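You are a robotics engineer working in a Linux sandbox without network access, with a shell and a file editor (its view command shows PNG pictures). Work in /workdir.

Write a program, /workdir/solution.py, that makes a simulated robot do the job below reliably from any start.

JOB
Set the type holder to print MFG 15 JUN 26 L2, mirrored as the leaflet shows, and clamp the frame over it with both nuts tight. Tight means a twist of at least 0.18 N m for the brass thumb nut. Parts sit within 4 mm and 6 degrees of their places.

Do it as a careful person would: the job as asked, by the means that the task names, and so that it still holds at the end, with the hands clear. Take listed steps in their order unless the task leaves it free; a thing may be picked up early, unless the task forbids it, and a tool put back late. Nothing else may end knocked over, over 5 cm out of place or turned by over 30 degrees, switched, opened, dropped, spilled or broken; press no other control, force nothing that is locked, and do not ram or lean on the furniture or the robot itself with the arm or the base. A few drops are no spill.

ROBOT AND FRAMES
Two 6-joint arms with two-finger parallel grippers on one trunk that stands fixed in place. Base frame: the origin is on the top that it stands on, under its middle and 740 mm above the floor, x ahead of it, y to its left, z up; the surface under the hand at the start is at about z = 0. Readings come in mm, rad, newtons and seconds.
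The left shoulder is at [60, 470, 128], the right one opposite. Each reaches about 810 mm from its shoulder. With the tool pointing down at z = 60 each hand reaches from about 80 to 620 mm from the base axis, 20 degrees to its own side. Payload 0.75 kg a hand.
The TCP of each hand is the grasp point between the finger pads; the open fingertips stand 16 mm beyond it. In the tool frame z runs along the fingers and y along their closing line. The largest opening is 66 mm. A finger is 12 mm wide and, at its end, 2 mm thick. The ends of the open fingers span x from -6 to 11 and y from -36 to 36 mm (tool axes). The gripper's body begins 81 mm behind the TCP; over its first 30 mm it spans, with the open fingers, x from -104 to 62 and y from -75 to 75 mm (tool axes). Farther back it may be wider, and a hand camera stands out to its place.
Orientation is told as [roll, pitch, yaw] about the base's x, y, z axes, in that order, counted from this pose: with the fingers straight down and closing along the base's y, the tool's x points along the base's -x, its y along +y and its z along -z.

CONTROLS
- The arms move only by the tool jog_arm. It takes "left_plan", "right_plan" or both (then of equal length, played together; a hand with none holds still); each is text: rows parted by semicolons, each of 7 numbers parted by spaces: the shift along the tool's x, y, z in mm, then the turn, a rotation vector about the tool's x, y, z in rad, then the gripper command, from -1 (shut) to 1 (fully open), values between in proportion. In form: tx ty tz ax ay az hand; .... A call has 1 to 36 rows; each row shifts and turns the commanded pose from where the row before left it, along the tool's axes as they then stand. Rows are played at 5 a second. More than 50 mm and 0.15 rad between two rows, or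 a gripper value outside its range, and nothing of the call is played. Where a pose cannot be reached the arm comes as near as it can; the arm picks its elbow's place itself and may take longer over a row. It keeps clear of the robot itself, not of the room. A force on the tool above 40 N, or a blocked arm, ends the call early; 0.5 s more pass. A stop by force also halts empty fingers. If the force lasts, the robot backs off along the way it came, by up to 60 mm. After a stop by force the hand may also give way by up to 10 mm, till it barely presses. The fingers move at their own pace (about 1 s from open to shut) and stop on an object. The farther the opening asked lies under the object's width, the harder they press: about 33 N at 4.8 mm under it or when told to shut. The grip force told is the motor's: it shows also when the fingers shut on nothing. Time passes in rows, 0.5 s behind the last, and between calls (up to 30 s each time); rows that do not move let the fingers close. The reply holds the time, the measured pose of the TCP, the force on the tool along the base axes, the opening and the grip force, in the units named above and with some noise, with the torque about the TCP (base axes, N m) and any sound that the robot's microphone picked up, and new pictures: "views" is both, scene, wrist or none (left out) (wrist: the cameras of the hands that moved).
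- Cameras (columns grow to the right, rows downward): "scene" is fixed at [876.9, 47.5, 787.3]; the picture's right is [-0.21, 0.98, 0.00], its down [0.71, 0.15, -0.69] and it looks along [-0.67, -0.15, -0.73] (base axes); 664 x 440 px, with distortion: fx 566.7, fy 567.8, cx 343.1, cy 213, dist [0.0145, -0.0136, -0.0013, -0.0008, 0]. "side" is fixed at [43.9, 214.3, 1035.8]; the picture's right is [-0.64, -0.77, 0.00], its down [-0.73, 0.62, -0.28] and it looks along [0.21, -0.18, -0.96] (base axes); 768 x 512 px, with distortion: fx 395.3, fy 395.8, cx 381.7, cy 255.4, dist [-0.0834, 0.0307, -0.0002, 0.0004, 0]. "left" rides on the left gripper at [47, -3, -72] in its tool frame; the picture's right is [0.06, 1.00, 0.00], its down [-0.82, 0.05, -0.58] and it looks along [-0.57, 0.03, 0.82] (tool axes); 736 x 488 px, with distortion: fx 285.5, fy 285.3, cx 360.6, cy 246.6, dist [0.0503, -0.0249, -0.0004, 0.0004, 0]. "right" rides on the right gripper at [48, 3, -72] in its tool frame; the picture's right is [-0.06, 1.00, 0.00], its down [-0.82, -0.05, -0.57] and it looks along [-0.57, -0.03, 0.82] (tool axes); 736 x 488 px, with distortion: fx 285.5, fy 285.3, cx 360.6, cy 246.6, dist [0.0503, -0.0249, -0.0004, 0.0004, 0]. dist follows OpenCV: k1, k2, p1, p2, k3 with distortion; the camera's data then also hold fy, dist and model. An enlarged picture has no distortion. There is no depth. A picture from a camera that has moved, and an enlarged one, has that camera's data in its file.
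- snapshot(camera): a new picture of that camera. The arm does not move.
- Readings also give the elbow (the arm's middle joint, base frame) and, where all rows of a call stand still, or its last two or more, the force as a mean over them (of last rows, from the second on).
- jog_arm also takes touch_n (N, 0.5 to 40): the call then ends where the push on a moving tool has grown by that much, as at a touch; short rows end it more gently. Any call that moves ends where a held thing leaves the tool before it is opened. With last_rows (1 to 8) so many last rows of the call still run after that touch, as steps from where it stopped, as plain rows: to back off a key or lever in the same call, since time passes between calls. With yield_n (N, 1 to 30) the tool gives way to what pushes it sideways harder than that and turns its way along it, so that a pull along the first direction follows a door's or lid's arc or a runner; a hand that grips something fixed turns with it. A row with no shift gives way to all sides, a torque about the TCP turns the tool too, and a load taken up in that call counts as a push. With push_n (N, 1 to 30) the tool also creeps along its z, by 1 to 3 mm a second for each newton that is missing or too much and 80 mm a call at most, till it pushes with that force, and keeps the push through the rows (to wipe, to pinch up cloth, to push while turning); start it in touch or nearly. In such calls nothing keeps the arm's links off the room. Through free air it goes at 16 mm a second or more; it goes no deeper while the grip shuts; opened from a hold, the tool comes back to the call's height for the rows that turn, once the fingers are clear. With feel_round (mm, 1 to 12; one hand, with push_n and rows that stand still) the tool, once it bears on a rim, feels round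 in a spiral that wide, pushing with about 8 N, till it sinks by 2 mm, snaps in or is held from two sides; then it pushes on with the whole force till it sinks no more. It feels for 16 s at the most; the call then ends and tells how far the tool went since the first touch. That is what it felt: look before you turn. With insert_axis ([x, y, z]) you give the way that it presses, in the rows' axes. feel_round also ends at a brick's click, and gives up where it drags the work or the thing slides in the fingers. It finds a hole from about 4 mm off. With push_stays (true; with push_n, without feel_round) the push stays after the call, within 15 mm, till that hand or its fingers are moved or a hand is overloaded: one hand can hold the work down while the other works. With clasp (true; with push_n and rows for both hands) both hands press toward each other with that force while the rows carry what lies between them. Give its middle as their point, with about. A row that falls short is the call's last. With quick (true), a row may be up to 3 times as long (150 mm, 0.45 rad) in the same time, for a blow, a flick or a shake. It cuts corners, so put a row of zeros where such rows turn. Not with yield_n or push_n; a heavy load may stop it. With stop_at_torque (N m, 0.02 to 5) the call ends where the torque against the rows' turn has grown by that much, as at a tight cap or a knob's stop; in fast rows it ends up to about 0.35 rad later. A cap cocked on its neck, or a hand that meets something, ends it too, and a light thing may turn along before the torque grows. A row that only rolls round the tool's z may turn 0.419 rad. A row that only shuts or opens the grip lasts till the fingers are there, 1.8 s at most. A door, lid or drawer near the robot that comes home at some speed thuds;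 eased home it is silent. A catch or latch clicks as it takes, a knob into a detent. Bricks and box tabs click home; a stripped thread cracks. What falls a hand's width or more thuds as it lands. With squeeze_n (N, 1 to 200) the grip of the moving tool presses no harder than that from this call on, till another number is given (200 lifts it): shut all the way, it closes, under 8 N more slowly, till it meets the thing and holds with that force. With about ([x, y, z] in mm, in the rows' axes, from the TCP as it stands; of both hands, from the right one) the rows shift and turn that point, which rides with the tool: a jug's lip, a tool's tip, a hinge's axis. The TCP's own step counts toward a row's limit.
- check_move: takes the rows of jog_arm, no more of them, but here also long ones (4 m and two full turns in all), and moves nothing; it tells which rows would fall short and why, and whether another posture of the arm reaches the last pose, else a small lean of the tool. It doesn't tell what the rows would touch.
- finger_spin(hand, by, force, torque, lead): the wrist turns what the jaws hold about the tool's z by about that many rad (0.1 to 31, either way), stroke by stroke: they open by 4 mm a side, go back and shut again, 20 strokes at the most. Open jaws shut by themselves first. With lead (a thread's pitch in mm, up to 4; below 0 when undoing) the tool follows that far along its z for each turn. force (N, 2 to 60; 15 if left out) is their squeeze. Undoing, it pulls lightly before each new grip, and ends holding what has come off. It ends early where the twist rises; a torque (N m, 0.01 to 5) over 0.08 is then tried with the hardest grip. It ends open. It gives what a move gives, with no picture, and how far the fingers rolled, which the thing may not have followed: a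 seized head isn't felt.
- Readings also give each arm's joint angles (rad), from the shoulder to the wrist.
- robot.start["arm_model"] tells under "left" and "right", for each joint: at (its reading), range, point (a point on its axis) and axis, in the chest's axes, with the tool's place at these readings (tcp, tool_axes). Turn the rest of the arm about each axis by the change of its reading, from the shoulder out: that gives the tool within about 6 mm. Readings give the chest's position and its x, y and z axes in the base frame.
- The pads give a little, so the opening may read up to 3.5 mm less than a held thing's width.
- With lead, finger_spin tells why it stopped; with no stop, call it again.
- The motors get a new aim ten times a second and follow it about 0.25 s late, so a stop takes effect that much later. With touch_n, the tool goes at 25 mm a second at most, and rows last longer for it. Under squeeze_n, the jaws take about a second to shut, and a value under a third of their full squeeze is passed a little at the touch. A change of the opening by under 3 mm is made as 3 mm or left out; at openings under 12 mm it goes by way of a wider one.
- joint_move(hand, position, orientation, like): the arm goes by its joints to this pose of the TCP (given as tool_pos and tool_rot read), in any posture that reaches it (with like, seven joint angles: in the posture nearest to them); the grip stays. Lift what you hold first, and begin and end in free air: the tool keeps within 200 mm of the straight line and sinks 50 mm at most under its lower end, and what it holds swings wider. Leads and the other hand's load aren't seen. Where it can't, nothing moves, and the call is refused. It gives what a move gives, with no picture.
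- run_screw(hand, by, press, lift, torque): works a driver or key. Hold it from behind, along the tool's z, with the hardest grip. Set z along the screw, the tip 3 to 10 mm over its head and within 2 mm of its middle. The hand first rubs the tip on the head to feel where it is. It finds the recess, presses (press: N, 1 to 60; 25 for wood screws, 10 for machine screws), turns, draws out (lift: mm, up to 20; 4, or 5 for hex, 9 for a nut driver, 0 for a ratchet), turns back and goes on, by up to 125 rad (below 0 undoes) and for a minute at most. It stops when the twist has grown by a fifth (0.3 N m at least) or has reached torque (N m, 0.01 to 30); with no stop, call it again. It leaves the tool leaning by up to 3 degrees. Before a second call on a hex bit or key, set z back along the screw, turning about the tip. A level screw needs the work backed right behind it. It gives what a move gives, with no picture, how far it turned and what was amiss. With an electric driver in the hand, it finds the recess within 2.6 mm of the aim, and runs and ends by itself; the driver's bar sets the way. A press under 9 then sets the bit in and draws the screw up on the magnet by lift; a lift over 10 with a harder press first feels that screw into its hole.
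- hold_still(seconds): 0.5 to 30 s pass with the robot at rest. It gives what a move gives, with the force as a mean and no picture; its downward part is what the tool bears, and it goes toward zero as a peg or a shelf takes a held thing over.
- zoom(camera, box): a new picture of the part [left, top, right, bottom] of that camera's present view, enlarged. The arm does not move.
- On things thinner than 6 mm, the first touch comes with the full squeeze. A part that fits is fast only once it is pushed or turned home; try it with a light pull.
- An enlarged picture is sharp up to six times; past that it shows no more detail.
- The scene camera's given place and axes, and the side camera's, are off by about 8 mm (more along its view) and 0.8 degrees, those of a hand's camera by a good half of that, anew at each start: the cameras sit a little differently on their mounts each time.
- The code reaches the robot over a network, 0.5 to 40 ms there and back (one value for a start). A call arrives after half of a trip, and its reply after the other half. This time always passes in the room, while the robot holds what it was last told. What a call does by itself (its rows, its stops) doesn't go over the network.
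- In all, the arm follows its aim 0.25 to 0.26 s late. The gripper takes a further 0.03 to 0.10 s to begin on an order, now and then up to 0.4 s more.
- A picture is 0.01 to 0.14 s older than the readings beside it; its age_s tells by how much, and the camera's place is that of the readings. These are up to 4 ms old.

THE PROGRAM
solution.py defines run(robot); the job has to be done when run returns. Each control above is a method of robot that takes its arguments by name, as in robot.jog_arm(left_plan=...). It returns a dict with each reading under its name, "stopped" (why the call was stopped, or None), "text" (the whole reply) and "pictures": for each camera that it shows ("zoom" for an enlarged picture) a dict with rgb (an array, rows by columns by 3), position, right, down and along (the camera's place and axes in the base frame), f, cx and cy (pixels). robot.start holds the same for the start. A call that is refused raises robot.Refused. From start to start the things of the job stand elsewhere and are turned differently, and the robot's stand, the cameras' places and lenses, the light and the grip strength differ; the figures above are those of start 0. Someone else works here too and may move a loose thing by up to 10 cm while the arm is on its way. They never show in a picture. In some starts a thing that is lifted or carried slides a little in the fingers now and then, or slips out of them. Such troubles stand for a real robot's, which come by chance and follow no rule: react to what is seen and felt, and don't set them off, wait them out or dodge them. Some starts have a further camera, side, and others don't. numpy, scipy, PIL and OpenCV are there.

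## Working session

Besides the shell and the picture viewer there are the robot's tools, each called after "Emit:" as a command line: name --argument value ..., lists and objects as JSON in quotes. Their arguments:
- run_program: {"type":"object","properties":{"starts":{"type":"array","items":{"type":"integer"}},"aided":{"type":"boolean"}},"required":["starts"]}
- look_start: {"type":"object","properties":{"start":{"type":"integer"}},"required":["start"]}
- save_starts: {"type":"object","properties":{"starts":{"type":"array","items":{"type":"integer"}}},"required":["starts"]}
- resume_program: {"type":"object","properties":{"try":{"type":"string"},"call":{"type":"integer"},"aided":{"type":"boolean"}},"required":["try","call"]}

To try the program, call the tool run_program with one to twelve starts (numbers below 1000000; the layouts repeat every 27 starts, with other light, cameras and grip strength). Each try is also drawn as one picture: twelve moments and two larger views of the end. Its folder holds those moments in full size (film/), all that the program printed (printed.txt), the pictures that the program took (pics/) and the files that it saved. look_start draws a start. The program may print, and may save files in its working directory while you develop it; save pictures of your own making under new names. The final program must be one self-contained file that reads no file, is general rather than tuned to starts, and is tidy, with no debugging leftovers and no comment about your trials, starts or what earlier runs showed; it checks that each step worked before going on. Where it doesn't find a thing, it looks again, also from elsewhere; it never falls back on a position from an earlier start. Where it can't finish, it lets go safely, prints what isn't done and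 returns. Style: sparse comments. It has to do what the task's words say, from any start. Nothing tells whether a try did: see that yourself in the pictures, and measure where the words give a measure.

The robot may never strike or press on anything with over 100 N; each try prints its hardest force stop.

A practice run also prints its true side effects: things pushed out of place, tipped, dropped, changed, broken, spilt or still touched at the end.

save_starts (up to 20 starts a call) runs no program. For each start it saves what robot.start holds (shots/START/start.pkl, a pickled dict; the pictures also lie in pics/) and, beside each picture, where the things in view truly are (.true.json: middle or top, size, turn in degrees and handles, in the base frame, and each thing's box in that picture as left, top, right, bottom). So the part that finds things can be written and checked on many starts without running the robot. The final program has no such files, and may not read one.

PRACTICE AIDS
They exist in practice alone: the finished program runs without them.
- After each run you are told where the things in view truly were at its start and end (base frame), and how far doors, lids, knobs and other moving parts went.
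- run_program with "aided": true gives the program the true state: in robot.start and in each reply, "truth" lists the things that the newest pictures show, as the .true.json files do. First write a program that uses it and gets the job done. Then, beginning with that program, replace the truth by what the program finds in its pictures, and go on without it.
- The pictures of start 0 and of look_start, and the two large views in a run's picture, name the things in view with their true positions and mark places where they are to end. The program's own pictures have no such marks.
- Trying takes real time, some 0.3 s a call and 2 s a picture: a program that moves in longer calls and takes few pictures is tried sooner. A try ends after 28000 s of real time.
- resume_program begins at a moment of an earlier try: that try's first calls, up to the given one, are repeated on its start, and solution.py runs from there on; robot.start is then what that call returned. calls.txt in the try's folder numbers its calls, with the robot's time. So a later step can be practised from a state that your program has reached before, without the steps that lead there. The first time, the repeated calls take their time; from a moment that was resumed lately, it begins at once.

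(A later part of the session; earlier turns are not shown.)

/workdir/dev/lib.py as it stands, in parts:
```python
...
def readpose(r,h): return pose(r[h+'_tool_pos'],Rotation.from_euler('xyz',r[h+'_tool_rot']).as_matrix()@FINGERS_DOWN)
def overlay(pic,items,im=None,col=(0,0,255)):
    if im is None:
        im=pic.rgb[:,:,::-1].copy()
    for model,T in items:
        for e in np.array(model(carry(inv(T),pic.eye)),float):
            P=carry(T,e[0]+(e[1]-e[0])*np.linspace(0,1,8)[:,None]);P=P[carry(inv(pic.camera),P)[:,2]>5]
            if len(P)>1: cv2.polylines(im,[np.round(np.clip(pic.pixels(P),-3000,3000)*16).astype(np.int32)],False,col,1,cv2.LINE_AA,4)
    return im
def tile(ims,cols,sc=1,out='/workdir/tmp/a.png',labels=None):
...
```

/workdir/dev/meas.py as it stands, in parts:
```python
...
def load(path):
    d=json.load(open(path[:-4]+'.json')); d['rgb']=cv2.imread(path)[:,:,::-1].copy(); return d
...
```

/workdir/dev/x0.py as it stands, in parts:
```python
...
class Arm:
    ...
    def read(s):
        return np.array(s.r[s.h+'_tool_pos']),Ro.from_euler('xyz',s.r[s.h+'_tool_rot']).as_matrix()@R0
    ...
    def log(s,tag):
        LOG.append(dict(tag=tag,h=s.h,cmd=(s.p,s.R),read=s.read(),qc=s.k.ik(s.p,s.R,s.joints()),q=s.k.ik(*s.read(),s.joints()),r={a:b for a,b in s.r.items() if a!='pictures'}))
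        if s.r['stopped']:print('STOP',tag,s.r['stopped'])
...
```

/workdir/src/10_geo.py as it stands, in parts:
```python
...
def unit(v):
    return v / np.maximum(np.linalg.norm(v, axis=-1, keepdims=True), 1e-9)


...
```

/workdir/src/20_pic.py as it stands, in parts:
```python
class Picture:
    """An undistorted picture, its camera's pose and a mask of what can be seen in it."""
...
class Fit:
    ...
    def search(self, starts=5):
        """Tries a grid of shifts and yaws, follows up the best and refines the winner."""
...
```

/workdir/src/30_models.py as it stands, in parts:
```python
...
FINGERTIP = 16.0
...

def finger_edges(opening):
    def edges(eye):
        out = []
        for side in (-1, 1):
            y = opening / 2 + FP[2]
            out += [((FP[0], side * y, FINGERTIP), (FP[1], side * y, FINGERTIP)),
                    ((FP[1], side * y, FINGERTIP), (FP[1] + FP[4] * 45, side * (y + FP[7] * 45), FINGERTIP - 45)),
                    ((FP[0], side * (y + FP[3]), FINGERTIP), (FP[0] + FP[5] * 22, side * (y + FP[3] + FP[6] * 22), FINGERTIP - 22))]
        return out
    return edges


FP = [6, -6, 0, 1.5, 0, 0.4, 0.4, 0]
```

View /workdir/tmp/a.png

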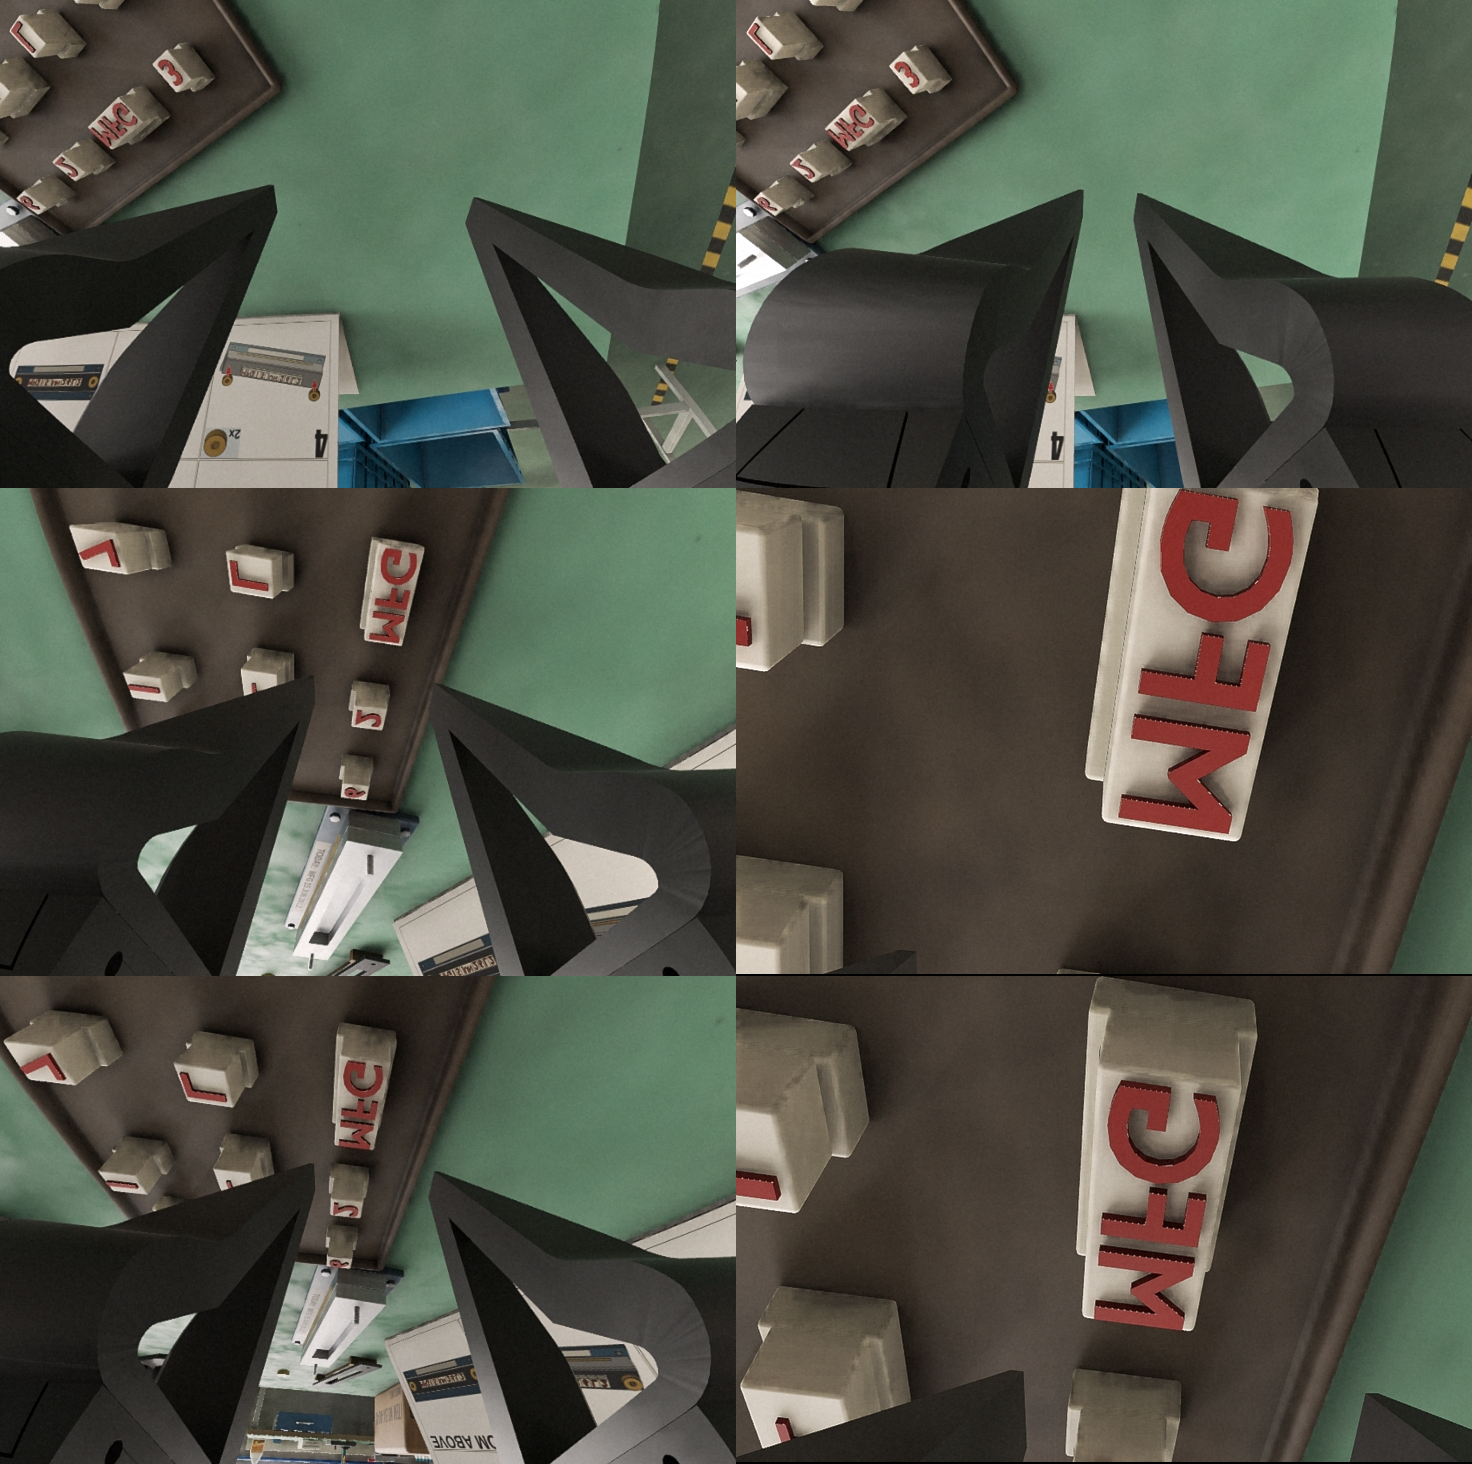

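```bash
cd /workdir; python3 - <<'E'
exec(open('dev/lib.py').read())
L=pickle.load(open('runs/008_start0/log.pkl','rb')); E=[e for e in L if 'pic' in e]
ims=[]
for i in (1,3,21,23):
    pic=Picture(E[i]['pic']); im=(255*(pic.rgb[:,:,::-1]/255.)**0.6).astype(np.uint8)
    print(i,E[i]['r'][E[i]['h']+'_grip_width'])
    ims.append(im[170:330,220:540])
tile(ims,2,2.4)
E
```

```text
1 66.0
3 18.0
21 66.0
23 18.0
```

View /workdir/tmp/a.png

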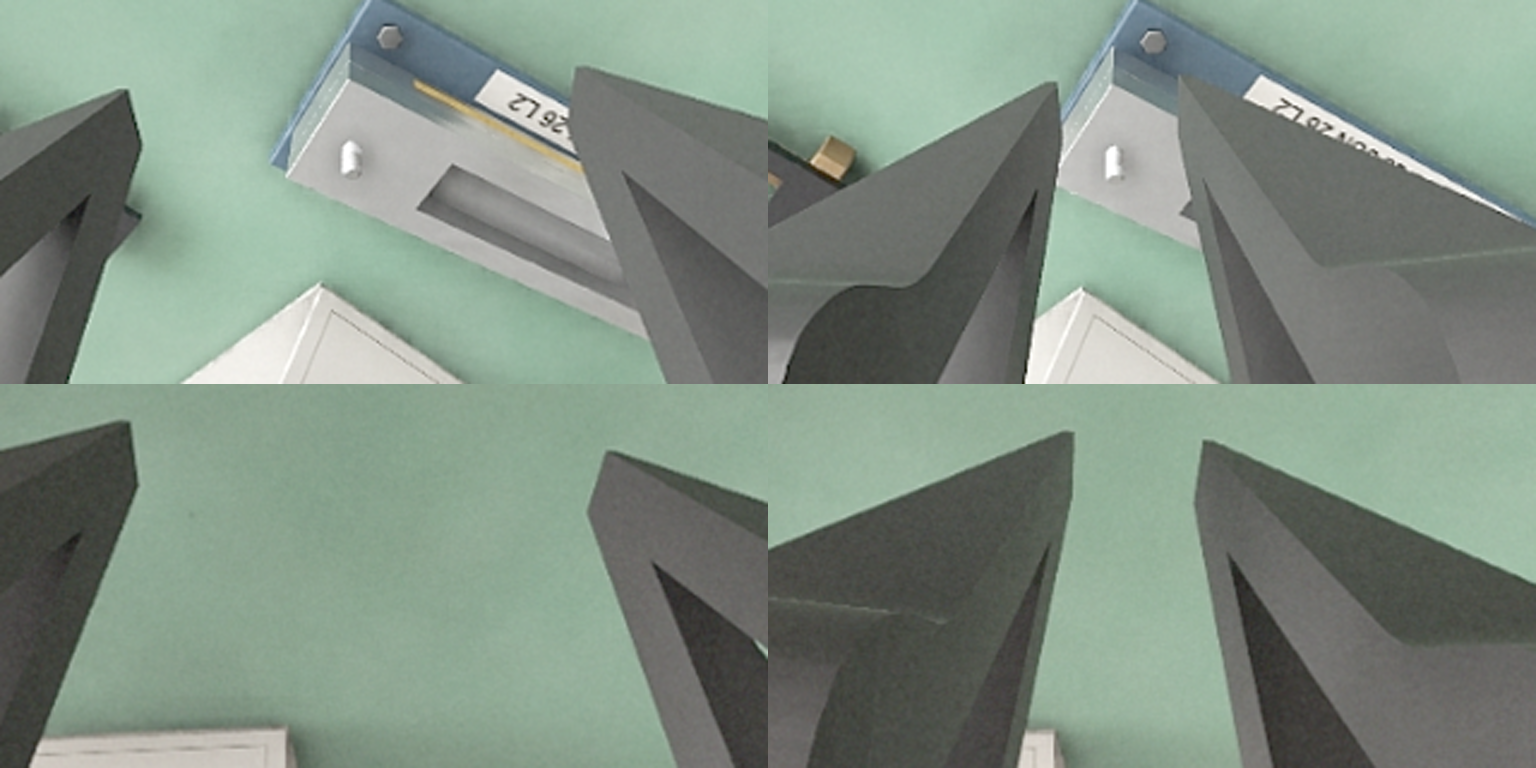

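```bash
cd /workdir; cat > dev/f1.py <<'E'
exec(open('dev/lib.py').read())
L=pickle.load(open('runs/008_start0/log.pkl','rb')); E=[e for e in L if 'pic' in e]
AX=pickle.load(open('tmp/ax.pkl','rb'))
def src(p,o): return (np.array(p,float)-o+0.5)/2.4-0.5+[220,170]
D={('left',21):src([(130,421),(138,485),(608,451),(587,512),(36,735),(665,730),(0,451),(767,503)],(0,384)),
('left',23):src([(1074,431),(1072,497),(1203,439),(1194,505),(1027,730),(1233,730),(768,548),(1535,583)],(768,384)),
('right',1):src([(128,89),(142,146),(577,67),(571,134),(69,383),(664,383),(0,157),(767,122)],(0,0)),
('right',3):src([(1057,82),(1062,140),(1179,73),(1178,134),(1025,383),(1225,383),(768,227),(1535,231)],(768,0))}
for (h,i),px in D.items():
    pic=Picture(E[i]['pic'],AX[h])
    xy=(px-pic.K[:2,2])/np.diag(pic.K)[:2];rays=np.c_[xy,np.ones(len(xy))]@pic.camera[:3,:3].T
    op=E[i]['r'][h+'_grip_width']
    print(h,op,'eye',pic.eye)
    print(' z=16:',*[pic.eye+r*(16-pic.eye[2])/r[2] for r in rays[:4]])
    print(' y=+-op/2:',*[pic.eye+r*(s*op/2-pic.eye[1])/r[1] for r,s in zip(rays[4:6],(-1,1))])
E
python3 dev/f1.py
```

```text
left 66.0 eye [ 47.51  -5.79 -71.92]
 z=16: [  8.69 -31.81  16.  ] [ -1.14 -31.79  16.  ] [ 8.15 34.45 16.  ] [-1.75 34.16 16.  ]
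 y=+-op/2: [ -7.69 -33.   -25.02] [ -7.31  33.   -21.25]
left 18.0 eye [ 47.51  -5.79 -71.92]
 z=16: [ 8.65 -7.84 16.  ] [-1.7 -7.8 16. ] [ 8.52 10.02 16.  ] [-1.98 10.17 16.  ]
 y=+-op/2: [ 11.61  -9.   -40.23] [ -0.88   9.   -28.21]
right 66.0 eye [ 54.03   1.4  -71.82]
 z=16: [ 10.86 -31.15  16.  ] [  1.29 -31.31  16.  ] [10.43 32.32 16.  ] [-0.53 32.95 16.  ]
 y=+-op/2: [ -7.44 -33.   -20.92] [ -8.19  33.   -23.58]
right 18.0 eye [ 54.03   1.4  -71.82]
 z=16: [10.57 -8.12 16.  ] [ 0.95 -8.35 16.  ] [10.92  9.14 16.  ] [ 0.93  9.   16.  ]
 y=+-op/2: [  3.86  -9.   -31.15] [  4.01   9.   -32.16]
```

```bash
cd /workdir; python3 dev/m7.py | grep -v '^[rl].* [0-9]* 0\.' ; cat >> dev/f1.py <<'E'
    print(' outer:')
    for r,s in zip(rays[6:8],(-1,1)):
        # x = 8.8+0.14*(16-z)
        t=(8.8+0.14*(16-pic.eye[2])-pic.eye[0])/(r[0]+0.14*r[2]);P=pic.eye+t*r;print('   ',P,(abs(P[1])-op/2-1.2)/(16-P[2]))
S=pickle.load(open('shots/0/start.pkl','rb'));m=S['arm_model']['left']
a=unit(np.array(m['axis'][-1]));v=np.array(m['tcp'])-m['point'][-1];print('tcp off axis',np.array(m['tool_axes'])@(v-a*(v@a)))
E
python3 dev/f1.py | grep -v 'z=16\|y=+'
```

```text
cam in tool [54.03  1.4 ] given [ 48.04   2.73 -71.82] res [-0.37  0.32 -0.14  0.59 -0.04  0.27  0.39 -0.32  0.74 -0.66 -0.17 -0.49  0.06  0.21 -0.38]
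axis in tool (deg) [  0.21  -0.64 -57.29]
cam in tool [47.51 -5.79] given [ 46.66  -3.42 -71.92] res [-0.21  0.33 -0.3  -0.1  -0.06 -0.41  0.76 -0.41 -0.53 -1.13 -0.1  -0.17  0.68  0.23  1.41]
axis in tool (deg) [-0.12  1.12 57.28]
left 66.0 eye [ 47.51  -5.79 -71.92]
 outer:
    [ 10.98 -42.57   0.44] 0.5377690283021404
    [11.52 45.61 -3.41] 0.5876669532783284
left 18.0 eye [ 47.51  -5.79 -71.92]
 outer:
    [ 14.42 -32.05 -24.13] 0.5444990963653822
    [ 14.36  33.74 -23.71] 0.5927270647022936
right 66.0 eye [ 54.03   1.4  -71.82]
 outer:
    [ 11.24 -42.48  -1.41] 0.4754089815136036
    [11.44 48.6  -2.86] 0.7633033234533314
right 18.0 eye [ 54.03   1.4  -71.82]
 outer:
    [ 13.66 -34.53 -18.71] 0.7011901497448845
    [ 14.67  36.06 -25.9 ] 0.6170495410636446
tcp off axis [-0.03 -0.02  0.  ]
```

```bash
cd /workdir; python3 - <<'E'
s=open('src/30_models.py').read()
i=s.index('def finger_edges')
s=s[:i]+'''def finger_edges(opening):
    """The fingers' outline as the hand's camera sees it; the origin is the TCP."""
    edges = []
    for side in (-1, 1):
        y = opening / 2
        front, back = (FP[0], side * y, FINGERTIP), (FP[1], side * y, FINGERTIP)
        edges += [(front, back), (back, (FP[1] - FP[2] * 40, side * y, FINGERTIP - 40)),
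                  ((FP[0], side * (y + FP[3]), FINGERTIP), (FP[0] + 0.14 * 16, side * (y + FP[3] + FP[4] * 16), FINGERTIP - 16))]
    return lambda eye: edges


FP = [8.8, -1.3, 0.163, 1.2, 0.57]
'''
open('src/30_models.py','w').write(s)
E
cat > dev/f2.py <<'E'
exec(open('dev/lib.py').read())
out=[];ims=[]
for s in range(40):
    S=pickle.load(open(f'shots/{s}/start.pkl','rb'))
    for h in ('left','right'):
        pic=Picture(S['pictures'][h]);pic.camera=inv(readpose(S,h))@pic.told
        f=Fit(pic,finger_edges(S[h+'_grip_width']),np.eye(4),[4,4,4,.012,.012,.012],pivot=(0,0,0)).search()
        out.append(np.r_[f.score,f.change[:3],np.degrees(f.change[3:])])
        if f.score<0.8 or s<2: print(s,h,out[-1]);ims.append(overlay(pic,[(f.model,f.pose)])[130:370,160:570])
out=np.array(out);ok=out[:,0]>0.75
print(ok.sum());print(out[ok].mean(0),out[ok].std(0));print(out[::2][ok[::2]].mean(0),out[1::2][ok[1::2]].mean(0))
tile(ims[:12],4,0.9)
E
python3 dev/f2.py
```

```text
0 left [ 0.96  0.42  3.83  0.66 -0.98  0.23 -0.09]
0 right [ 0.98 -6.4   1.36  4.33 -0.19 -0.56  0.11]
1 left [ 1.   -0.49 -4.21  1.26  0.06  0.36  0.4 ]
1 right [ 0.92 -1.09  1.38  3.72  0.09  0.2   0.42]
16 right [ 0.57 -9.89 -7.35  4.78  0.09  0.14  0.03]
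19 right [ 0.79  8.68  2.46  2.07  0.11  0.96 -0.26]
30 right [ 0.78  6.54  1.71 -4.77  0.31  0.94 -0.46]
38 left [ 0.75  4.41 -0.24 -4.72  0.42  0.23 -0.11]
78
[ 0.93 -0.04 -0.07  0.27  0.01  0.25  0.08] [0.06 3.71 2.75 3.78 0.53 0.42 0.38]
[ 0.93  0.35 -0.01 -0.36 -0.25  0.31  0.08] [ 0.94 -0.44 -0.14  0.89  0.27  0.19  0.09]
```

View /workdir/tmp/a.png

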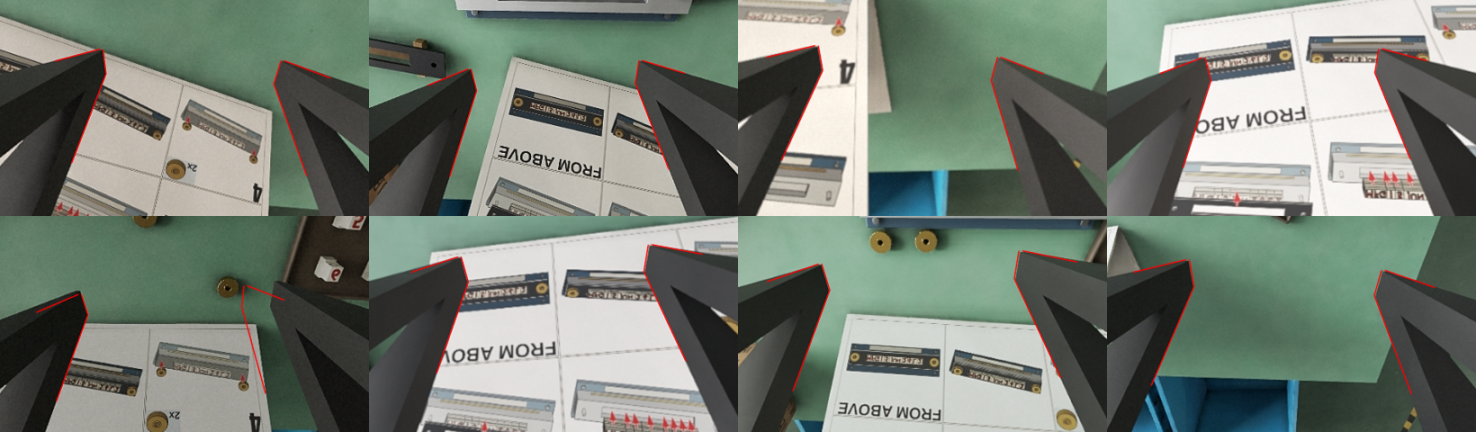

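```bash
cd /workdir; python3 - <<'E'
import pickle,numpy as np
np.set_printoptions(precision=1,suppress=True,linewidth=200)
L=pickle.load(open('runs/007_start0/log.pkl','rb'))
print(len(L));pq=None
n=0
for e in L:
    if 'pic' in e: continue
    q=e['q'];qc=e['qc']
    if pq is not None and n<110: print(e['h'][0],e['tag'][:12].ljust(12),'dq',(q-pq)*1e3,'cmd-q',(qc-q)*1e3)
    pq=q;n+=1
print(n)
S=pickle.load(open('shots/0/start.pkl','rb'));print(S['arm_model']['left']);print([k for k in S])
E
```

```text
231
l              dq [  819.5   882.3 -1044.5   -22.5   166.5  -346.2] cmd-q [  1.1  10.  -15.5   7.4   6.7 -10.7]
l              dq [  24.1   81.1  316.5    2.1 -408.8   15. ] cmd-q [ 3.   8.7  5.7  5.4 -2.   0.5]
l wait         dq [-0.   1.3  0.7 -0.  -2.1 -0. ] cmd-q [3.  7.4 4.9 5.4 0.1 0.5]
l wait         dq [ 0.5  1.4 -1.7 -0.8  2.1  0.6] cmd-q [ 2.5  6.   6.6  6.2 -2.1 -0.1]
l wait         dq [-0.1 -0.3  1.1  0.  -0.9 -0.1] cmd-q [ 2.6  6.3  5.5  6.2 -1.2 -0.1]
l wait         dq [ 0.2 -0.1  0.5 -0.  -0.4  0.2] cmd-q [ 2.4  6.4  4.9  6.2 -0.8 -0.3]
l j0           dq [ 2.   0.   0.3 -0.  -0.3  2. ] cmd-q [ 2.5  6.4  4.6  6.3 -0.5 -2.2]
l j0           dq [ 1.   0.6  0.3 -0.  -0.9  1. ] cmd-q [ 3.5  5.7  4.3  6.3  0.4 -3.2]
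l j0           dq [ 1.2  3.3  0.1 -1.   6.   1.3] cmd-q [ 4.3  2.5  4.2  7.3 -5.6 -4.5]
l j0           dq [-0.3  0.8 -0.4  1.4  1.3 -0.5] cmd-q [ 6.6  1.6  4.6  5.8 -6.9 -4. ]
l j0           dq [ 2.1  1.1  0.6 -0.8  0.2  0.2] cmd-q [ 6.5  0.6  4.1  6.7 -7.1 -4.2]
l j0           dq [ 4.3  0.   0.3 -0.6 -3.9 -0.6] cmd-q [ 4.1  0.5  3.8  7.3 -3.3 -3.6]
l j0           dq [ 1.2 -0.2  0.7 -1.  -3.1 -0.6] cmd-q [ 4.9  0.7  3.1  8.3 -0.1 -3. ]
l j0           dq [ 0.1 -0.5  1.1 -0.  -0.7  0.1] cmd-q [ 2.8  1.2  2.   8.3  0.5 -3.1]
l j0           dq [-0.   0.9 -1.3  0.   0.3 -0. ] cmd-q [ 0.8  0.3  3.2  8.3  0.2 -3.1]
l j0           dq [ 0.2 -0.2  0.3 -0.  -0.1  0.2] cmd-q [-1.4  0.4  3.   8.3  0.3 -3.3]
l j0           dq [ 0.2  0.7 -1.2  0.2  5.   0.1] cmd-q [-3.5 -0.3  4.2  8.1 -4.6 -3.4]
l j0           dq [-0. -0.  0. -0. -0. -0.] cmd-q [-5.5 -0.3  4.2  8.1 -4.6 -3.4]
l j0           dq [-1.8 -0.5  1.1 -0.  -0.7 -1.8] cmd-q [-5.7  0.2  3.1  8.1 -4.  -1.6]
l j0           dq [-2.2  1.9 -3.6  3.9 -2.  -0.7] cmd-q [-5.5 -1.8  6.7  4.2 -1.9 -0.9]
l j0           dq [-2.9 -1.2  2.7  0.4 -2.4  1.1] cmd-q [-4.6 -0.6  4.   3.8  0.5 -1.9]
l j0           dq [-0.2  0.2 -0.   0.  -0.2 -0.2] cmd-q [-6.5 -0.8  4.1  3.8  0.6 -1.8]
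l j0           dq [-1.  -0.8  1.4 -3.5  2.2 -1.6] cmd-q [-7.4 -0.   2.7  7.3 -1.6 -0.2]
l j0           dq [ 0.1  0.4 -0.6 -0.4  1.2  0.1] cmd-q [-9.5 -0.4  3.3  7.7 -2.8 -0.3]
l j0           dq [-2.8  0.8 -1.7  0.   0.9 -0.9] cmd-q [-8.6 -1.2  5.   7.7 -3.7  0.5]
l j0           dq [-2.3 -0.4  1.3 -0.  -0.9  1.7] cmd-q [-8.4 -0.8  3.7  7.7 -2.7 -1.2]
l j0           dq [-4.3 -0.1 -0.9  3.1 -0.9  0.3] cmd-q [-6.  -0.8  4.6  4.6 -1.8 -1.4]
l j0           dq [-0.2  0.2 -0.   0.  -0.2 -0.2] cmd-q [-3.8 -1.   4.7  4.6 -1.6 -1.3]
l j0           dq [ 0.   0.1  0.2 -0.  -0.3  0. ] cmd-q [-1.8 -1.   4.4  4.6 -1.3 -1.3]
l j0           dq [ 0. -0.  0.  0. -0.  0.] cmd-q [ 0.2 -1.   4.4  4.6 -1.3 -1.3]
l j0           dq [ 0.3 -0.1  1.5 -3.9  2.3 -1.1] cmd-q [ 1.8 -0.9  2.9  8.5 -3.6 -0.1]
l j0           dq [ 0.4  0.9 -1.5 -0.8  2.5  0.5] cmd-q [ 3.4 -1.8  4.5  9.4 -6.1 -0.6]
l j0           dq [ 2.7 -0.4  0.6  1.3 -0.7  2.6] cmd-q [ 2.6 -1.5  3.8  8.  -5.3 -3.2]
l j0           dq [ 0.3  0.2 -0.3  0.8 -1.7  0.2] cmd-q [ 4.4 -1.7  4.1  7.2 -3.7 -3.4]
l j1           dq [ 0.3  0.2 -0.3  0.   0.1  0.3] cmd-q [ 4.1  0.1  4.5  7.2 -3.8 -3.6]
l j1           dq [-0.1 -0.7  1.2  1.6 -6.4 -0.3] cmd-q [ 4.3  2.9  3.2  5.6  2.6 -3.3]
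l j1           dq [-0.4  0.3  1.5  0.4 -2.7 -0.5] cmd-q [ 4.7  4.6  1.7  5.2  5.3 -2.8]
l j1           dq [-0.1  3.5 -0.9  0.4  8.6 -0.2] cmd-q [ 4.8  3.1  2.6  4.8 -3.3 -2.7]
l j1           dq [ 0.1  1.6 -0.4 -0.8  0.6  0.2] cmd-q [ 4.7  3.4  3.1  5.6 -3.9 -2.9]
l j1           dq [ 0.1 -0.2  2.1  0.7 -5.9  0. ] cmd-q [ 4.6  5.7  1.   4.8  2.  -2.9]
l j1           dq [-0.3 -0.4  1.4  0.8 -2.8 -0.4] cmd-q [ 4.9  8.1 -0.4  4.   4.8 -2.4]
l j1           dq [ 0.5  1.3 -1.9 -0.8  2.4  0.6] cmd-q [ 4.4  4.8  1.5  4.8  2.4 -3.1]
l j1           dq [-0.   0.1  0.2  0.1  1.9 -0. ] cmd-q [ 4.4  2.7  1.3  4.8  0.5 -3. ]
l j1           dq [ 0.5  0.4 -0.6 -0.8  2.1 -0.4] cmd-q [ 3.9  0.4  1.9  5.6 -1.6 -2.7]
l j1           dq [-0.3 -0.3  0.1  0.6  3.7 -1.3] cmd-q [ 4.2 -1.4  1.8  5.  -5.3 -1.3]
l j1           dq [ 0.3 -0.4 -3.   0.   3.4  0.2] cmd-q [ 3.9 -3.   4.7  5.  -8.7 -1.6]
l j1           dq [  0.    1.2  -0.4   0.1 -10.7   0. ] cmd-q [ 3.9 -6.1  5.1  4.9  2.  -1.6]
l j1           dq [ 0.2 -1.1  1.8 -0.  -0.7  0.2] cmd-q [ 3.7 -7.1  3.3  4.9  2.7 -1.8]
l j1           dq [ 0.2  1.  -2.1 -0.7  5.1  0.3] cmd-q [  3.5 -10.1   5.4   5.7  -2.4  -2.1]
l j1           dq [ 0.2 -0.9  2.5 -0.3  1.5  0.2] cmd-q [  3.3 -11.2   2.8   6.   -3.9  -2.3]
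l j1           dq [ 0.3  0.1 -0.8  0.2  5.2  0.2] cmd-q [  3.  -13.3   3.6   5.8  -9.1  -2.5]
l j1           dq [-0.2  1.  -2.1  0.6 -7.4 -0.2] cmd-q [  3.2 -16.3   5.7   5.3  -1.6  -2.3]
l j1           dq [ 0.3  0.1 -0.6  0.   0.4  0.3] cmd-q [  3.  -18.4   6.3   5.3  -2.1  -2.6]
l j1           dq [-0.1  0.5 -1.1  0.6  4.2 -0.2] cmd-q [  3.1 -20.9   7.4   4.7  -6.3  -2.4]
l j1           dq [-0.2 -1.2  1.4  0.8 -2.  -1.3] cmd-q [  3.3 -21.7   6.    3.8  -4.3  -1. ]
l j1           dq [ 0.5  0.3 -0.9 -1.5 -3.4  0.7] cmd-q [  2.8 -20.    7.    5.3  -0.9  -1.8]
l j1           dq [-0.1 -2.1  3.9 -0.1 -4.  -0. ] cmd-q [  2.8 -16.    3.1   5.4   3.1  -1.7]
l j1           dq [ 0.2 -0.2  0.1 -2.   6.9  0.4] cmd-q [  2.7 -13.7   3.    7.4  -3.8  -2.2]
l j1           dq [ 0.3  0.1 -0.8 -0.4  1.6  0.3] cmd-q [  2.4 -11.8   3.8   7.8  -5.5  -2.5]
l j1           dq [-0.2 -0.7  1.2  0.3 -3.6 -0.2] cmd-q [ 2.6 -9.1  2.6  7.5 -1.8 -2.3]
l j1           dq [-0.9  0.8 -1.4  1.7 -3.1 -1.1] cmd-q [ 3.4 -7.9  4.   5.9  1.2 -1.2]
l j1           dq [ 1.   0.5 -0.5 -1.8 -0.8  1.2] cmd-q [ 2.5 -6.4  4.5  7.7  2.1 -2.4]
l j2           dq [ 0.5 -1.9  7.3 -0.  -5.4  0.5] cmd-q [ 2.  -4.5 -0.8  7.7  7.5 -2.9]
l j2           dq [ 0.3  1.1 -3.8  0.9 13.   0.1] cmd-q [ 1.7 -5.6  5.   6.8 -5.6 -3. ]
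l j2           dq [-0.4 -0.   0.   1.2 -2.7 -0.6] cmd-q [ 2.1 -5.5  7.   5.6 -2.8 -2.5]
l j2           dq [ 0.1 -0.2  2.1 -1.  -4.5  0.3] cmd-q [ 2.  -5.3  6.9  6.6  1.7 -2.7]
l j2           dq [ 0.   0.1  0.5 -0.  -0.6  0. ] cmd-q [ 2.  -5.4  8.4  6.6  2.3 -2.7]
l j2           dq [ 0.4  0.9 -1.5  0.2  5.1  0.4] cmd-q [ 1.6 -6.3 12.   6.4 -2.8 -3.1]
l j2           dq [-0.3  0.2  4.   1.4 -2.5 -0.5] cmd-q [ 1.9 -6.5  9.9  5.  -0.3 -2.6]
l j2           dq [-0.1 -0.3  0.8 -0.  -0.5 -0.1] cmd-q [ 2.  -6.2  7.1  5.   0.2 -2.5]
l j2           dq [ 0.2 -1.   2.1 -0.3  4.3 -0.8] cmd-q [ 1.8 -5.2  3.   5.3 -4.1 -1.7]
l j2           dq [-0.1 -0.4  0.4  0.4 -0.9 -0.1] cmd-q [ 1.9 -4.8  0.6  4.9 -3.2 -1.6]
l j2           dq [ 0.1  0.4 -0.4  0.3 -5.4  1. ] cmd-q [ 1.8 -5.2 -0.9  4.6  2.2 -2.6]
l j2           dq [-0.  -0.1 -0.2  0.   0.3 -0. ] cmd-q [ 1.8 -5.2 -2.7  4.6  1.9 -2.6]
l j2           dq [ 0.7  0.2 -0.6 -1.2  3.2  0.9] cmd-q [ 1.1 -5.4 -4.1  5.8 -1.3 -3.5]
l j2           dq [-0.3 -0.4 -5.4  0.8  4.  -0.4] cmd-q [ 1.4 -5.  -0.7  5.  -5.3 -3.1]
l j2           dq [ 0.2  0.7 -1.5  0.   0.8  0.2] cmd-q [ 1.2 -5.6 -1.2  5.  -6.1 -3.2]
l j2           dq [-0.1  0.5 -1.1 -0.   0.7 -0.1] cmd-q [ 1.3 -6.1 -2.1  5.  -6.8 -3.1]
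l j2           dq [-0.  -0.3 -6.9  0.2  1.8 -0.1] cmd-q [ 1.3 -5.8  2.8  4.8 -8.6 -3.1]
l j2           dq [ 0.2 -0.1  0.5 -0.6 -4.   0.3] cmd-q [ 1.2 -5.7  0.3  5.3 -4.6 -3.3]
l j2           dq [ 0.4 -0.  -0.3 -0.9 -0.1  0.6] cmd-q [ 0.7 -5.6 -1.4  6.3 -4.5 -3.9]
l j2           dq [-0.4 -1.   1.3  0.8 -2.2 -0.5] cmd-q [ 1.1 -4.7 -4.7  5.4 -2.4 -3.4]
l j2           dq [-0.1  1.1 -3.9  0.   2.8 -0.1] cmd-q [ 1.3 -5.8 -2.9  5.4 -5.1 -3.3]
l j2           dq [ 0.1  0.3 -1.1  0.   0.9  0.1] cmd-q [ 1.2 -6.   0.3  5.4 -6.  -3.3]
l j2           dq [ 0.1 -0.5  0.9 -0.2 -4.8  0.2] cmd-q [ 1.1 -5.5  1.4  5.6 -1.2 -3.5]
l j2           dq [ 0.5 -0.9  1.5 -0.6 -4.2  0.6] cmd-q [ 0.6 -4.6  1.9  6.2  3.  -4.1]
l j2           dq [-0.   0.9 -1.5  0.   0.6 -0. ] cmd-q [ 0.6 -5.5  5.4  6.2  2.4 -4. ]
l j2           dq [-0.2 -0.9  6.2 -2.9  1.  -1.8] cmd-q [ 0.8 -4.7  1.2  9.1  1.3 -2.3]
l j2           dq [-0.   0.9 -1.3  0.   0.3 -0. ] cmd-q [ 0.8 -5.6  4.5  9.1  1.  -2.3]
l j2           dq [-0.2  0.2 -0.   1.6  6.  -0.4] cmd-q [ 1.  -5.8  6.5  7.5 -5.  -1.8]
l j3           dq [ 0.4  0.  -0.  -0.8  1.8  0.5] cmd-q [ 0.5 -5.9  6.6 11.3 -6.8 -2.4]
l j3           dq [ 0.1  0.4 -0.6  0.   0.3  0.1] cmd-q [ 0.5 -6.2  7.2 14.3 -7.1 -2.4]
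l j3           dq [-0.1 -1.7  2.5  3.6 -1.4  0.4] cmd-q [ 0.6 -4.5  4.7 13.8 -5.7 -2.8]
l j3           dq [ -0.2  -0.7   1.5   4.6 -10.8   0.2] cmd-q [ 0.8 -3.9  3.2 12.2  5.1 -3.1]
l j3           dq [ 0.   0.1  0.2 -0.  -0.3  0. ] cmd-q [ 0.8 -3.9  3.  15.2  5.4 -3.1]
l j3           dq [ 0.1  1.6 -2.6  9.5 11.9 -0.1] cmd-q [ 0.6 -5.5  5.6  8.7 -6.5 -2.9]
l j3           dq [ 0.5 -0.9  1.4 -1.  -3.2  0.6] cmd-q [ 0.2 -4.6  4.2 12.7 -3.2 -3.5]
l j3           dq [-0.   0.1  0.2  0.  -0.3 -0. ] cmd-q [ 0.2 -4.7  3.9  9.7 -2.9 -3.5]
l j3           dq [ 0.2 -0.2  0.3  0.  -0.1  0.2] cmd-q [-0.  -4.5  3.7  6.7 -2.8 -3.7]
l j3           dq [-0.4 -0.   0.  -0.9 -0.4 -1.3] cmd-q [ 0.4 -4.5  3.6  4.6 -2.4 -2.4]
l j3           dq [-0.1  0.5 -0.9 -0.   0.4 -0.1] cmd-q [ 0.5 -5.   4.5  1.6 -2.8 -2.3]
l j3           dq [ 0.  0. -0. -0.  0.  0.] cmd-q [ 0.5 -5.   4.5 -1.4 -2.8 -2.3]
l j3           dq [ -0.2   0.5   0.9 -10.1  -5.9  -0.8] cmd-q [ 0.7 -5.5  3.7  5.8  3.1 -1.5]
l j3           dq [ 0.2  1.1 -1.8 -0.8  2.6  0.4] cmd-q [ 0.5 -6.6  5.5  3.6  0.5 -1.8]
l j3           dq [0. 0. 0. 0. 0. 0.] cmd-q [ 0.5 -6.6  5.5  0.6  0.5 -1.8]
l j3           dq [ 1.  -1.5  1.6 -5.1  8.6  1.6] cmd-q [-0.5 -5.1  3.9  2.7 -8.1 -3.5]
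l j3           dq [-0.  -0.1 -0.2  0.   0.3 -0. ] cmd-q [-0.5 -5.   4.1 -0.3 -8.4 -3.5]
l j3           dq [-0.7 -0.2  0.5 -8.6 -0.8 -1.6] cmd-q [ 0.2 -4.8  3.7  5.3 -7.5 -1.9]
l j3           dq [ 0.1  0.3 -0.9  0.   0.6  0.1] cmd-q [ 0.1 -5.1  4.5  2.3 -8.1 -2. ]
189
{'at': [0.89675, 0.26093, 0.0, 1.14337, 0.00017, 1.75947, 0.88925], 'range': [[-3.05433, 3.05433], [-1.81514, 1.22173], [0.0, 0.0], [0.03491, 3.10669], [-3.05433, 3.05433], [-1.8326, 2.19911], [-3.05433, 3.05433]], 'point': [[60.0, 470.0, -48.0], [60.0, 470.0, 0.0], [60.0, 470.0, 0.0], [144.2, 364.6, 274.5], [267.3, 210.5, 307.7], [328.9, 133.4, 324.2], [327.4, 135.2, 219.5]], 'axis': [[0.0, 0.0, -1.0], [0.7813, 0.6241, 0.0], [0.0, 0.0, 0.0], [0.7813, 0.6241, 0.0], [-0.6155, 0.7705, -0.1657], [0.7814, 0.6241, -0.0002], [0.014, -0.0171, 0.9998]], 'slides': [False, False, False, False, False, False, False], 'tcp': [326.1, 136.8, 124.5], 'tool_axes': [[-0.9999, 0.0067, 0.0133], [0.0069, 0.9998, 0.017], [-0.0132, 0.0171, -0.9998]]}
['stopped', 'text', 'clock', 'left_tool_pos', 'left_tool_rot', 'left_force', 'left_moment', 'left_grip_width', 'left_finger_force', 'left_joint angles', 'left_elbow', 'right_tool_pos', 'right_tool_rot', 'right_force', 'right_moment', 'right_grip_width', 'right_finger_force', 'right_joint angles', 'right_elbow', 'chest position', 'chest axes', 'pictures', 'arm_model']
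```

```bash
cd /workdir; python3 - <<'E'
exec(open('dev/lib.py').read())
ims=[cv2.imread(f'shots/{s}/pics/000_side.png')[60:420,150:680] for s in range(0,27)]
tile(ims[:20],5,0.66,labels=range(20))
E
```

```text
(no output)
```

View /workdir/tmp/a.png

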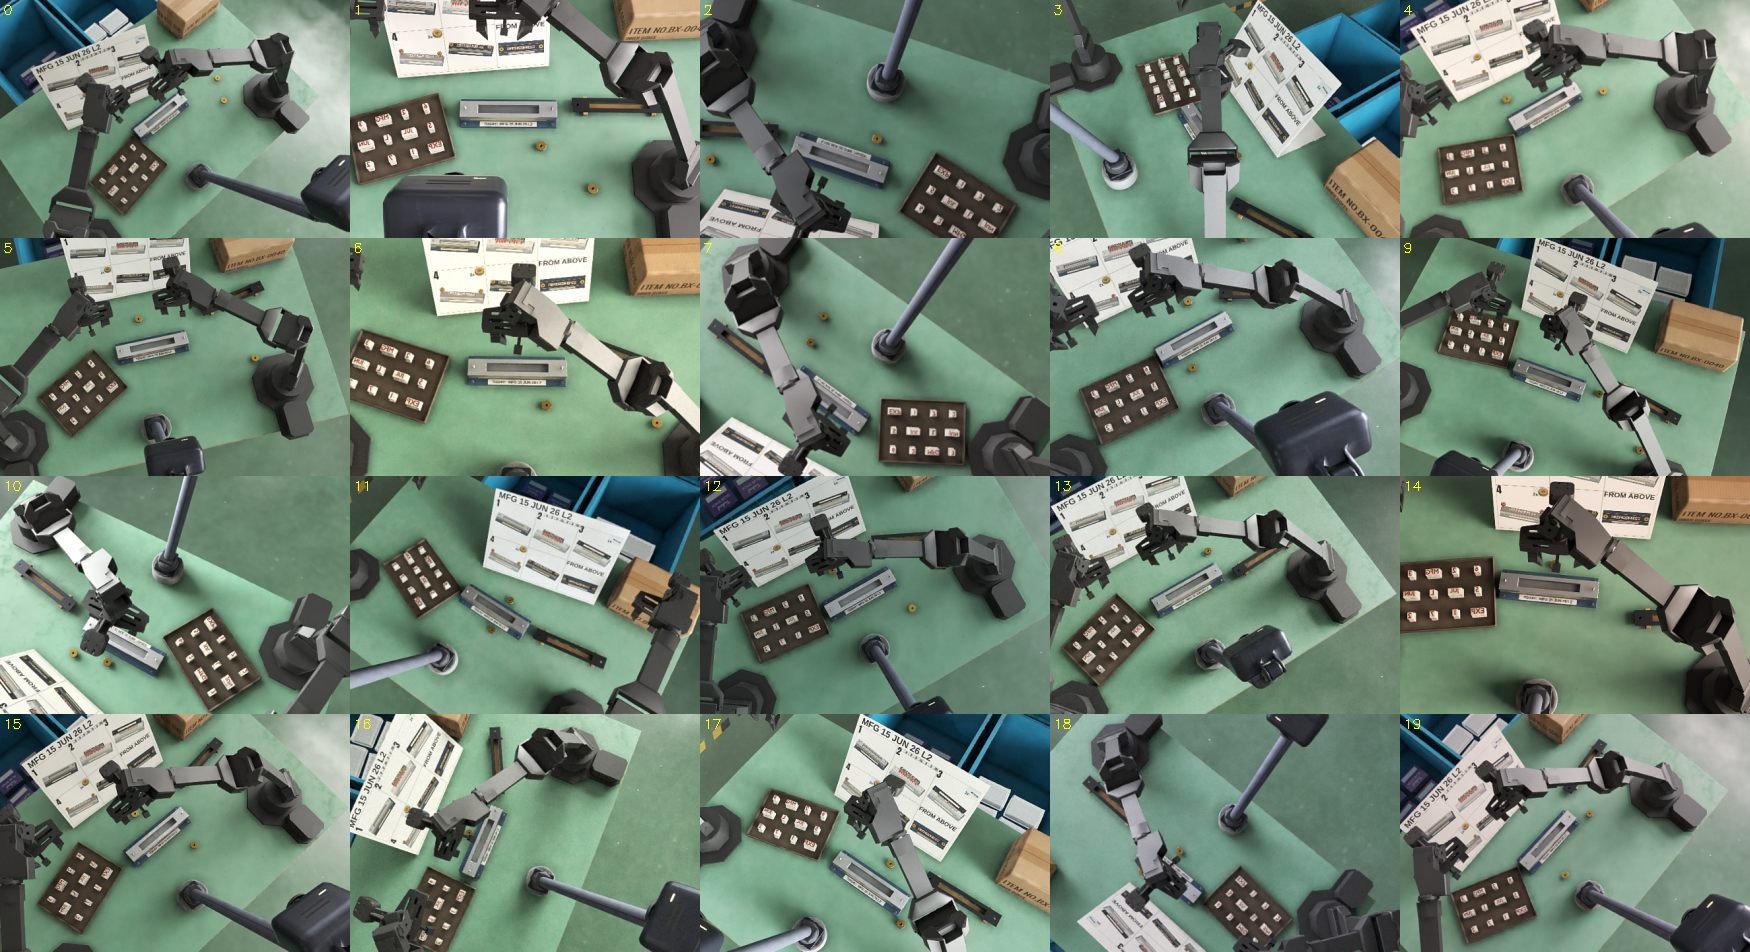

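```bash
cd /workdir; python3 - <<'E'
import pickle,numpy as np
L=pickle.load(open('runs/008_start0/log.pkl','rb')); E=[e for e in L if 'pic' in e]
for i in (24,25): print({k:v for k,v in E[i]['pic'].items() if k!='rgb'})
print(E[24]['r']['text'])
L=pickle.load(open('runs/007_start0/log.pkl','rb'))
for e in L:
    if 'short' in e['r']['text']: print(e['r']['text'][:700]);break
for s in range(0,40,4):
    S=pickle.load(open(f'shots/{s}/start.pkl','rb'));print(S['chest position'],S['left_tool_pos'],S['right_tool_pos'],S['left_tool_rot'],S['arm_model']['left']['point'][1])
E
cat runs/006_start0/printed.txt | head -20
```

```text
{'position': array([228.8, 263.7, 157.7]), 'right': array([0.973 , 0.2306, 0.0018]), 'down': array([ 0.1878, -0.7969,  0.5741]), 'along': array([ 0.1339, -0.5583, -0.8188]), 'f': 285.5, 'cx': 360.6, 'cy': 246.6, 'fy': 285.3, 'dist': array([ 0.0503, -0.0249, -0.0004,  0.0004,  0.    ]), 'model': 'radial', 'age_s': 0.026}
{'position': array([228.9, 263.6, 157.7]), 'right': array([0.973 , 0.2306, 0.0018]), 'down': array([ 0.1877, -0.7969,  0.5742]), 'along': array([ 0.1339, -0.5583, -0.8187]), 'f': 1058.2, 'cx': 352.0, 'cy': 681.7, 'age_s': 0.056}
clock: 57.3
left_tool_pos: [240.9, 217.4, 85.9]
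left_tool_rot: [0.002, 0.002, -1.398]
left_force: [-3.9, 5.7, -0.2]
left_moment: [0.15, -0.01, 0.07]
left_grip_width: 40.0
left_finger_force: 0.0
left_joint angles: [0.951, -0.038, 0.0, 2.112, -0.003, 1.07, -0.447]
left_elbow: [88.1, 431.0, 430.0]
right_tool_pos: [279.0, -399.3, 256.2]
right_tool_rot: [0.015, 0.004, 0.407]
right_force: [2.4, 0.5, -0.2]
right_moment: [0.04, 0.02, 0.06]
right_grip_width: 55.8
right_finger_force: 0.1
right_joint angles: [0.3, -0.419, 0.0, 1.89, 0.016, 1.676, -0.106]
right_elbow: [-3.9, -489.9, 426.0]
left joints allow a turn about the tool's z of: [2.618, -3.491]
chest position: [-0.0, 0.0, 127.8]
chest axes: [[1.0, 0.0, 0.0], [0.0, 1.0, 0.0], [0.0, 0.0, 1.0]]
clock: 141.9
left_tool_pos: [262.1, -4.1, 186.7]
left_tool_rot: [0.1, 0.182, -1.259]
left_force: [-2.8, 5.4, 0.0]
left_moment: [-0.08, -0.03, 0.11]
left_grip_width: 66.0
left_finger_force: 0.0
left_joint angles: [1.21, 0.915, 0.0, 0.253, -0.129, 2.149, -0.119]
left_elbow: [156.9, 214.1, 264.0]
left hand out of reach, approached as far as the arm can: row 11 (row 11: joint 5 at its end (1 is at the shoulder); short by 5.0 mm and 0.07 rad)
right_tool_pos: [278.6, -400.9, 259.1]
right_tool_rot: [0.017, -0.005, 0.396]
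right_force: [0.4, 0.3, 0.3]
right_moment: [0.0, -0.02, -0.02]
right_grip_width: 66.0
right_finger_force: 0.1
right_joint angles: [0.29, -0.428, 0.0, 1.887, 0.017, 1.677, -0.103]
r
[-0.0, 0.0, 127.8] [326.1, 136.8, 252.7] [280.2, -66.9, 250.4] [0.017, 0.014, -0.007] [60.0, 470.0, 0.0]
[-0.0, -0.1, 128.0] [370.7, 243.5, 228.2] [276.6, -78.2, 268.0] [0.014, 0.017, -0.004] [60.0, 470.0, 0.0]
[-0.0, -0.1, 128.0] [279.9, 217.2, 310.7] [287.0, -0.2, 226.8] [0.014, 0.012, -0.002] [60.0, 470.0, 0.0]
[0.1, 0.1, 127.9] [352.8, 273.7, 228.7] [286.3, -26.0, 226.9] [0.012, 0.016, -0.001] [60.0, 470.0, 0.0]
[0.2, 0.0, 127.9] [285.0, 211.6, 316.6] [286.5, -21.5, 226.8] [0.014, 0.01, -0.003] [60.0, 470.0, 0.0]
[-0.1, 0.1, 128.2] [340.2, 242.9, 229.0] [342.0, -79.6, 226.3] [0.012, 0.016, -0.003] [60.0, 470.0, 0.0]
[-0.1, 0.0, 128.1] [353.5, 404.9, 285.8] [349.8, -34.7, 226.0] [0.005, 0.019, 0.002] [60.0, 470.0, 0.0]
[-0.0, -0.1, 128.0] [296.3, 296.4, 305.1] [286.0, -16.1, 227.4] [0.014, 0.012, 0.0] [60.0, 470.0, 0.0]
[0.1, 0.1, 128.1] [312.3, 164.6, 228.1] [324.3, -136.8, 227.7] [0.017, 0.014, -0.005] [60.0, 470.0, 0.0]
[0.0, -0.1, 128.0] [289.2, 205.4, 294.2] [342.6, -78.2, 226.8] [0.014, 0.014, -0.002] [60.0, 470.0, 0.0]
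Traceback (most recent call last):
  File "solution.py", line 73, in run
    if i in (6,20,27): L.snap('j%d'%j)
                       ~~~~~~^^^^^^^^^
  File "solution.py", line 60, in snap
    r=s.robot.snapshot(camera=s.h);s.r=r;s.log('snap '+tag);LOG[-1]['pic']=r['pictures'][s.h];return r['pictures'][s.h]
                                         ~~~~~^^^^^^^^^^^^^
  File "solution.py", line 51, in log
    LOG.append(dict(tag=tag,h=s.h,cmd=(s.p,s.R),read=s.read(),qc=s.k.ik(s.p,s.R,s.joints()),q=s.k.ik(*s.read(),s.joints()),r={a:b for a,b in s.r.items() if a!='pictures'}))
                                                     ~~~~~~^^
  File "solution.py", line 38, in read
    return np.array(s.r[s.h+'_tool_pos']),Ro.from_euler('xyz',s.r[s.h+'_tool_rot']).as_matrix()@R0
                    ~~~^^^^^^^^^^^^^^^^^
KeyError: 'left_tool_pos'
```

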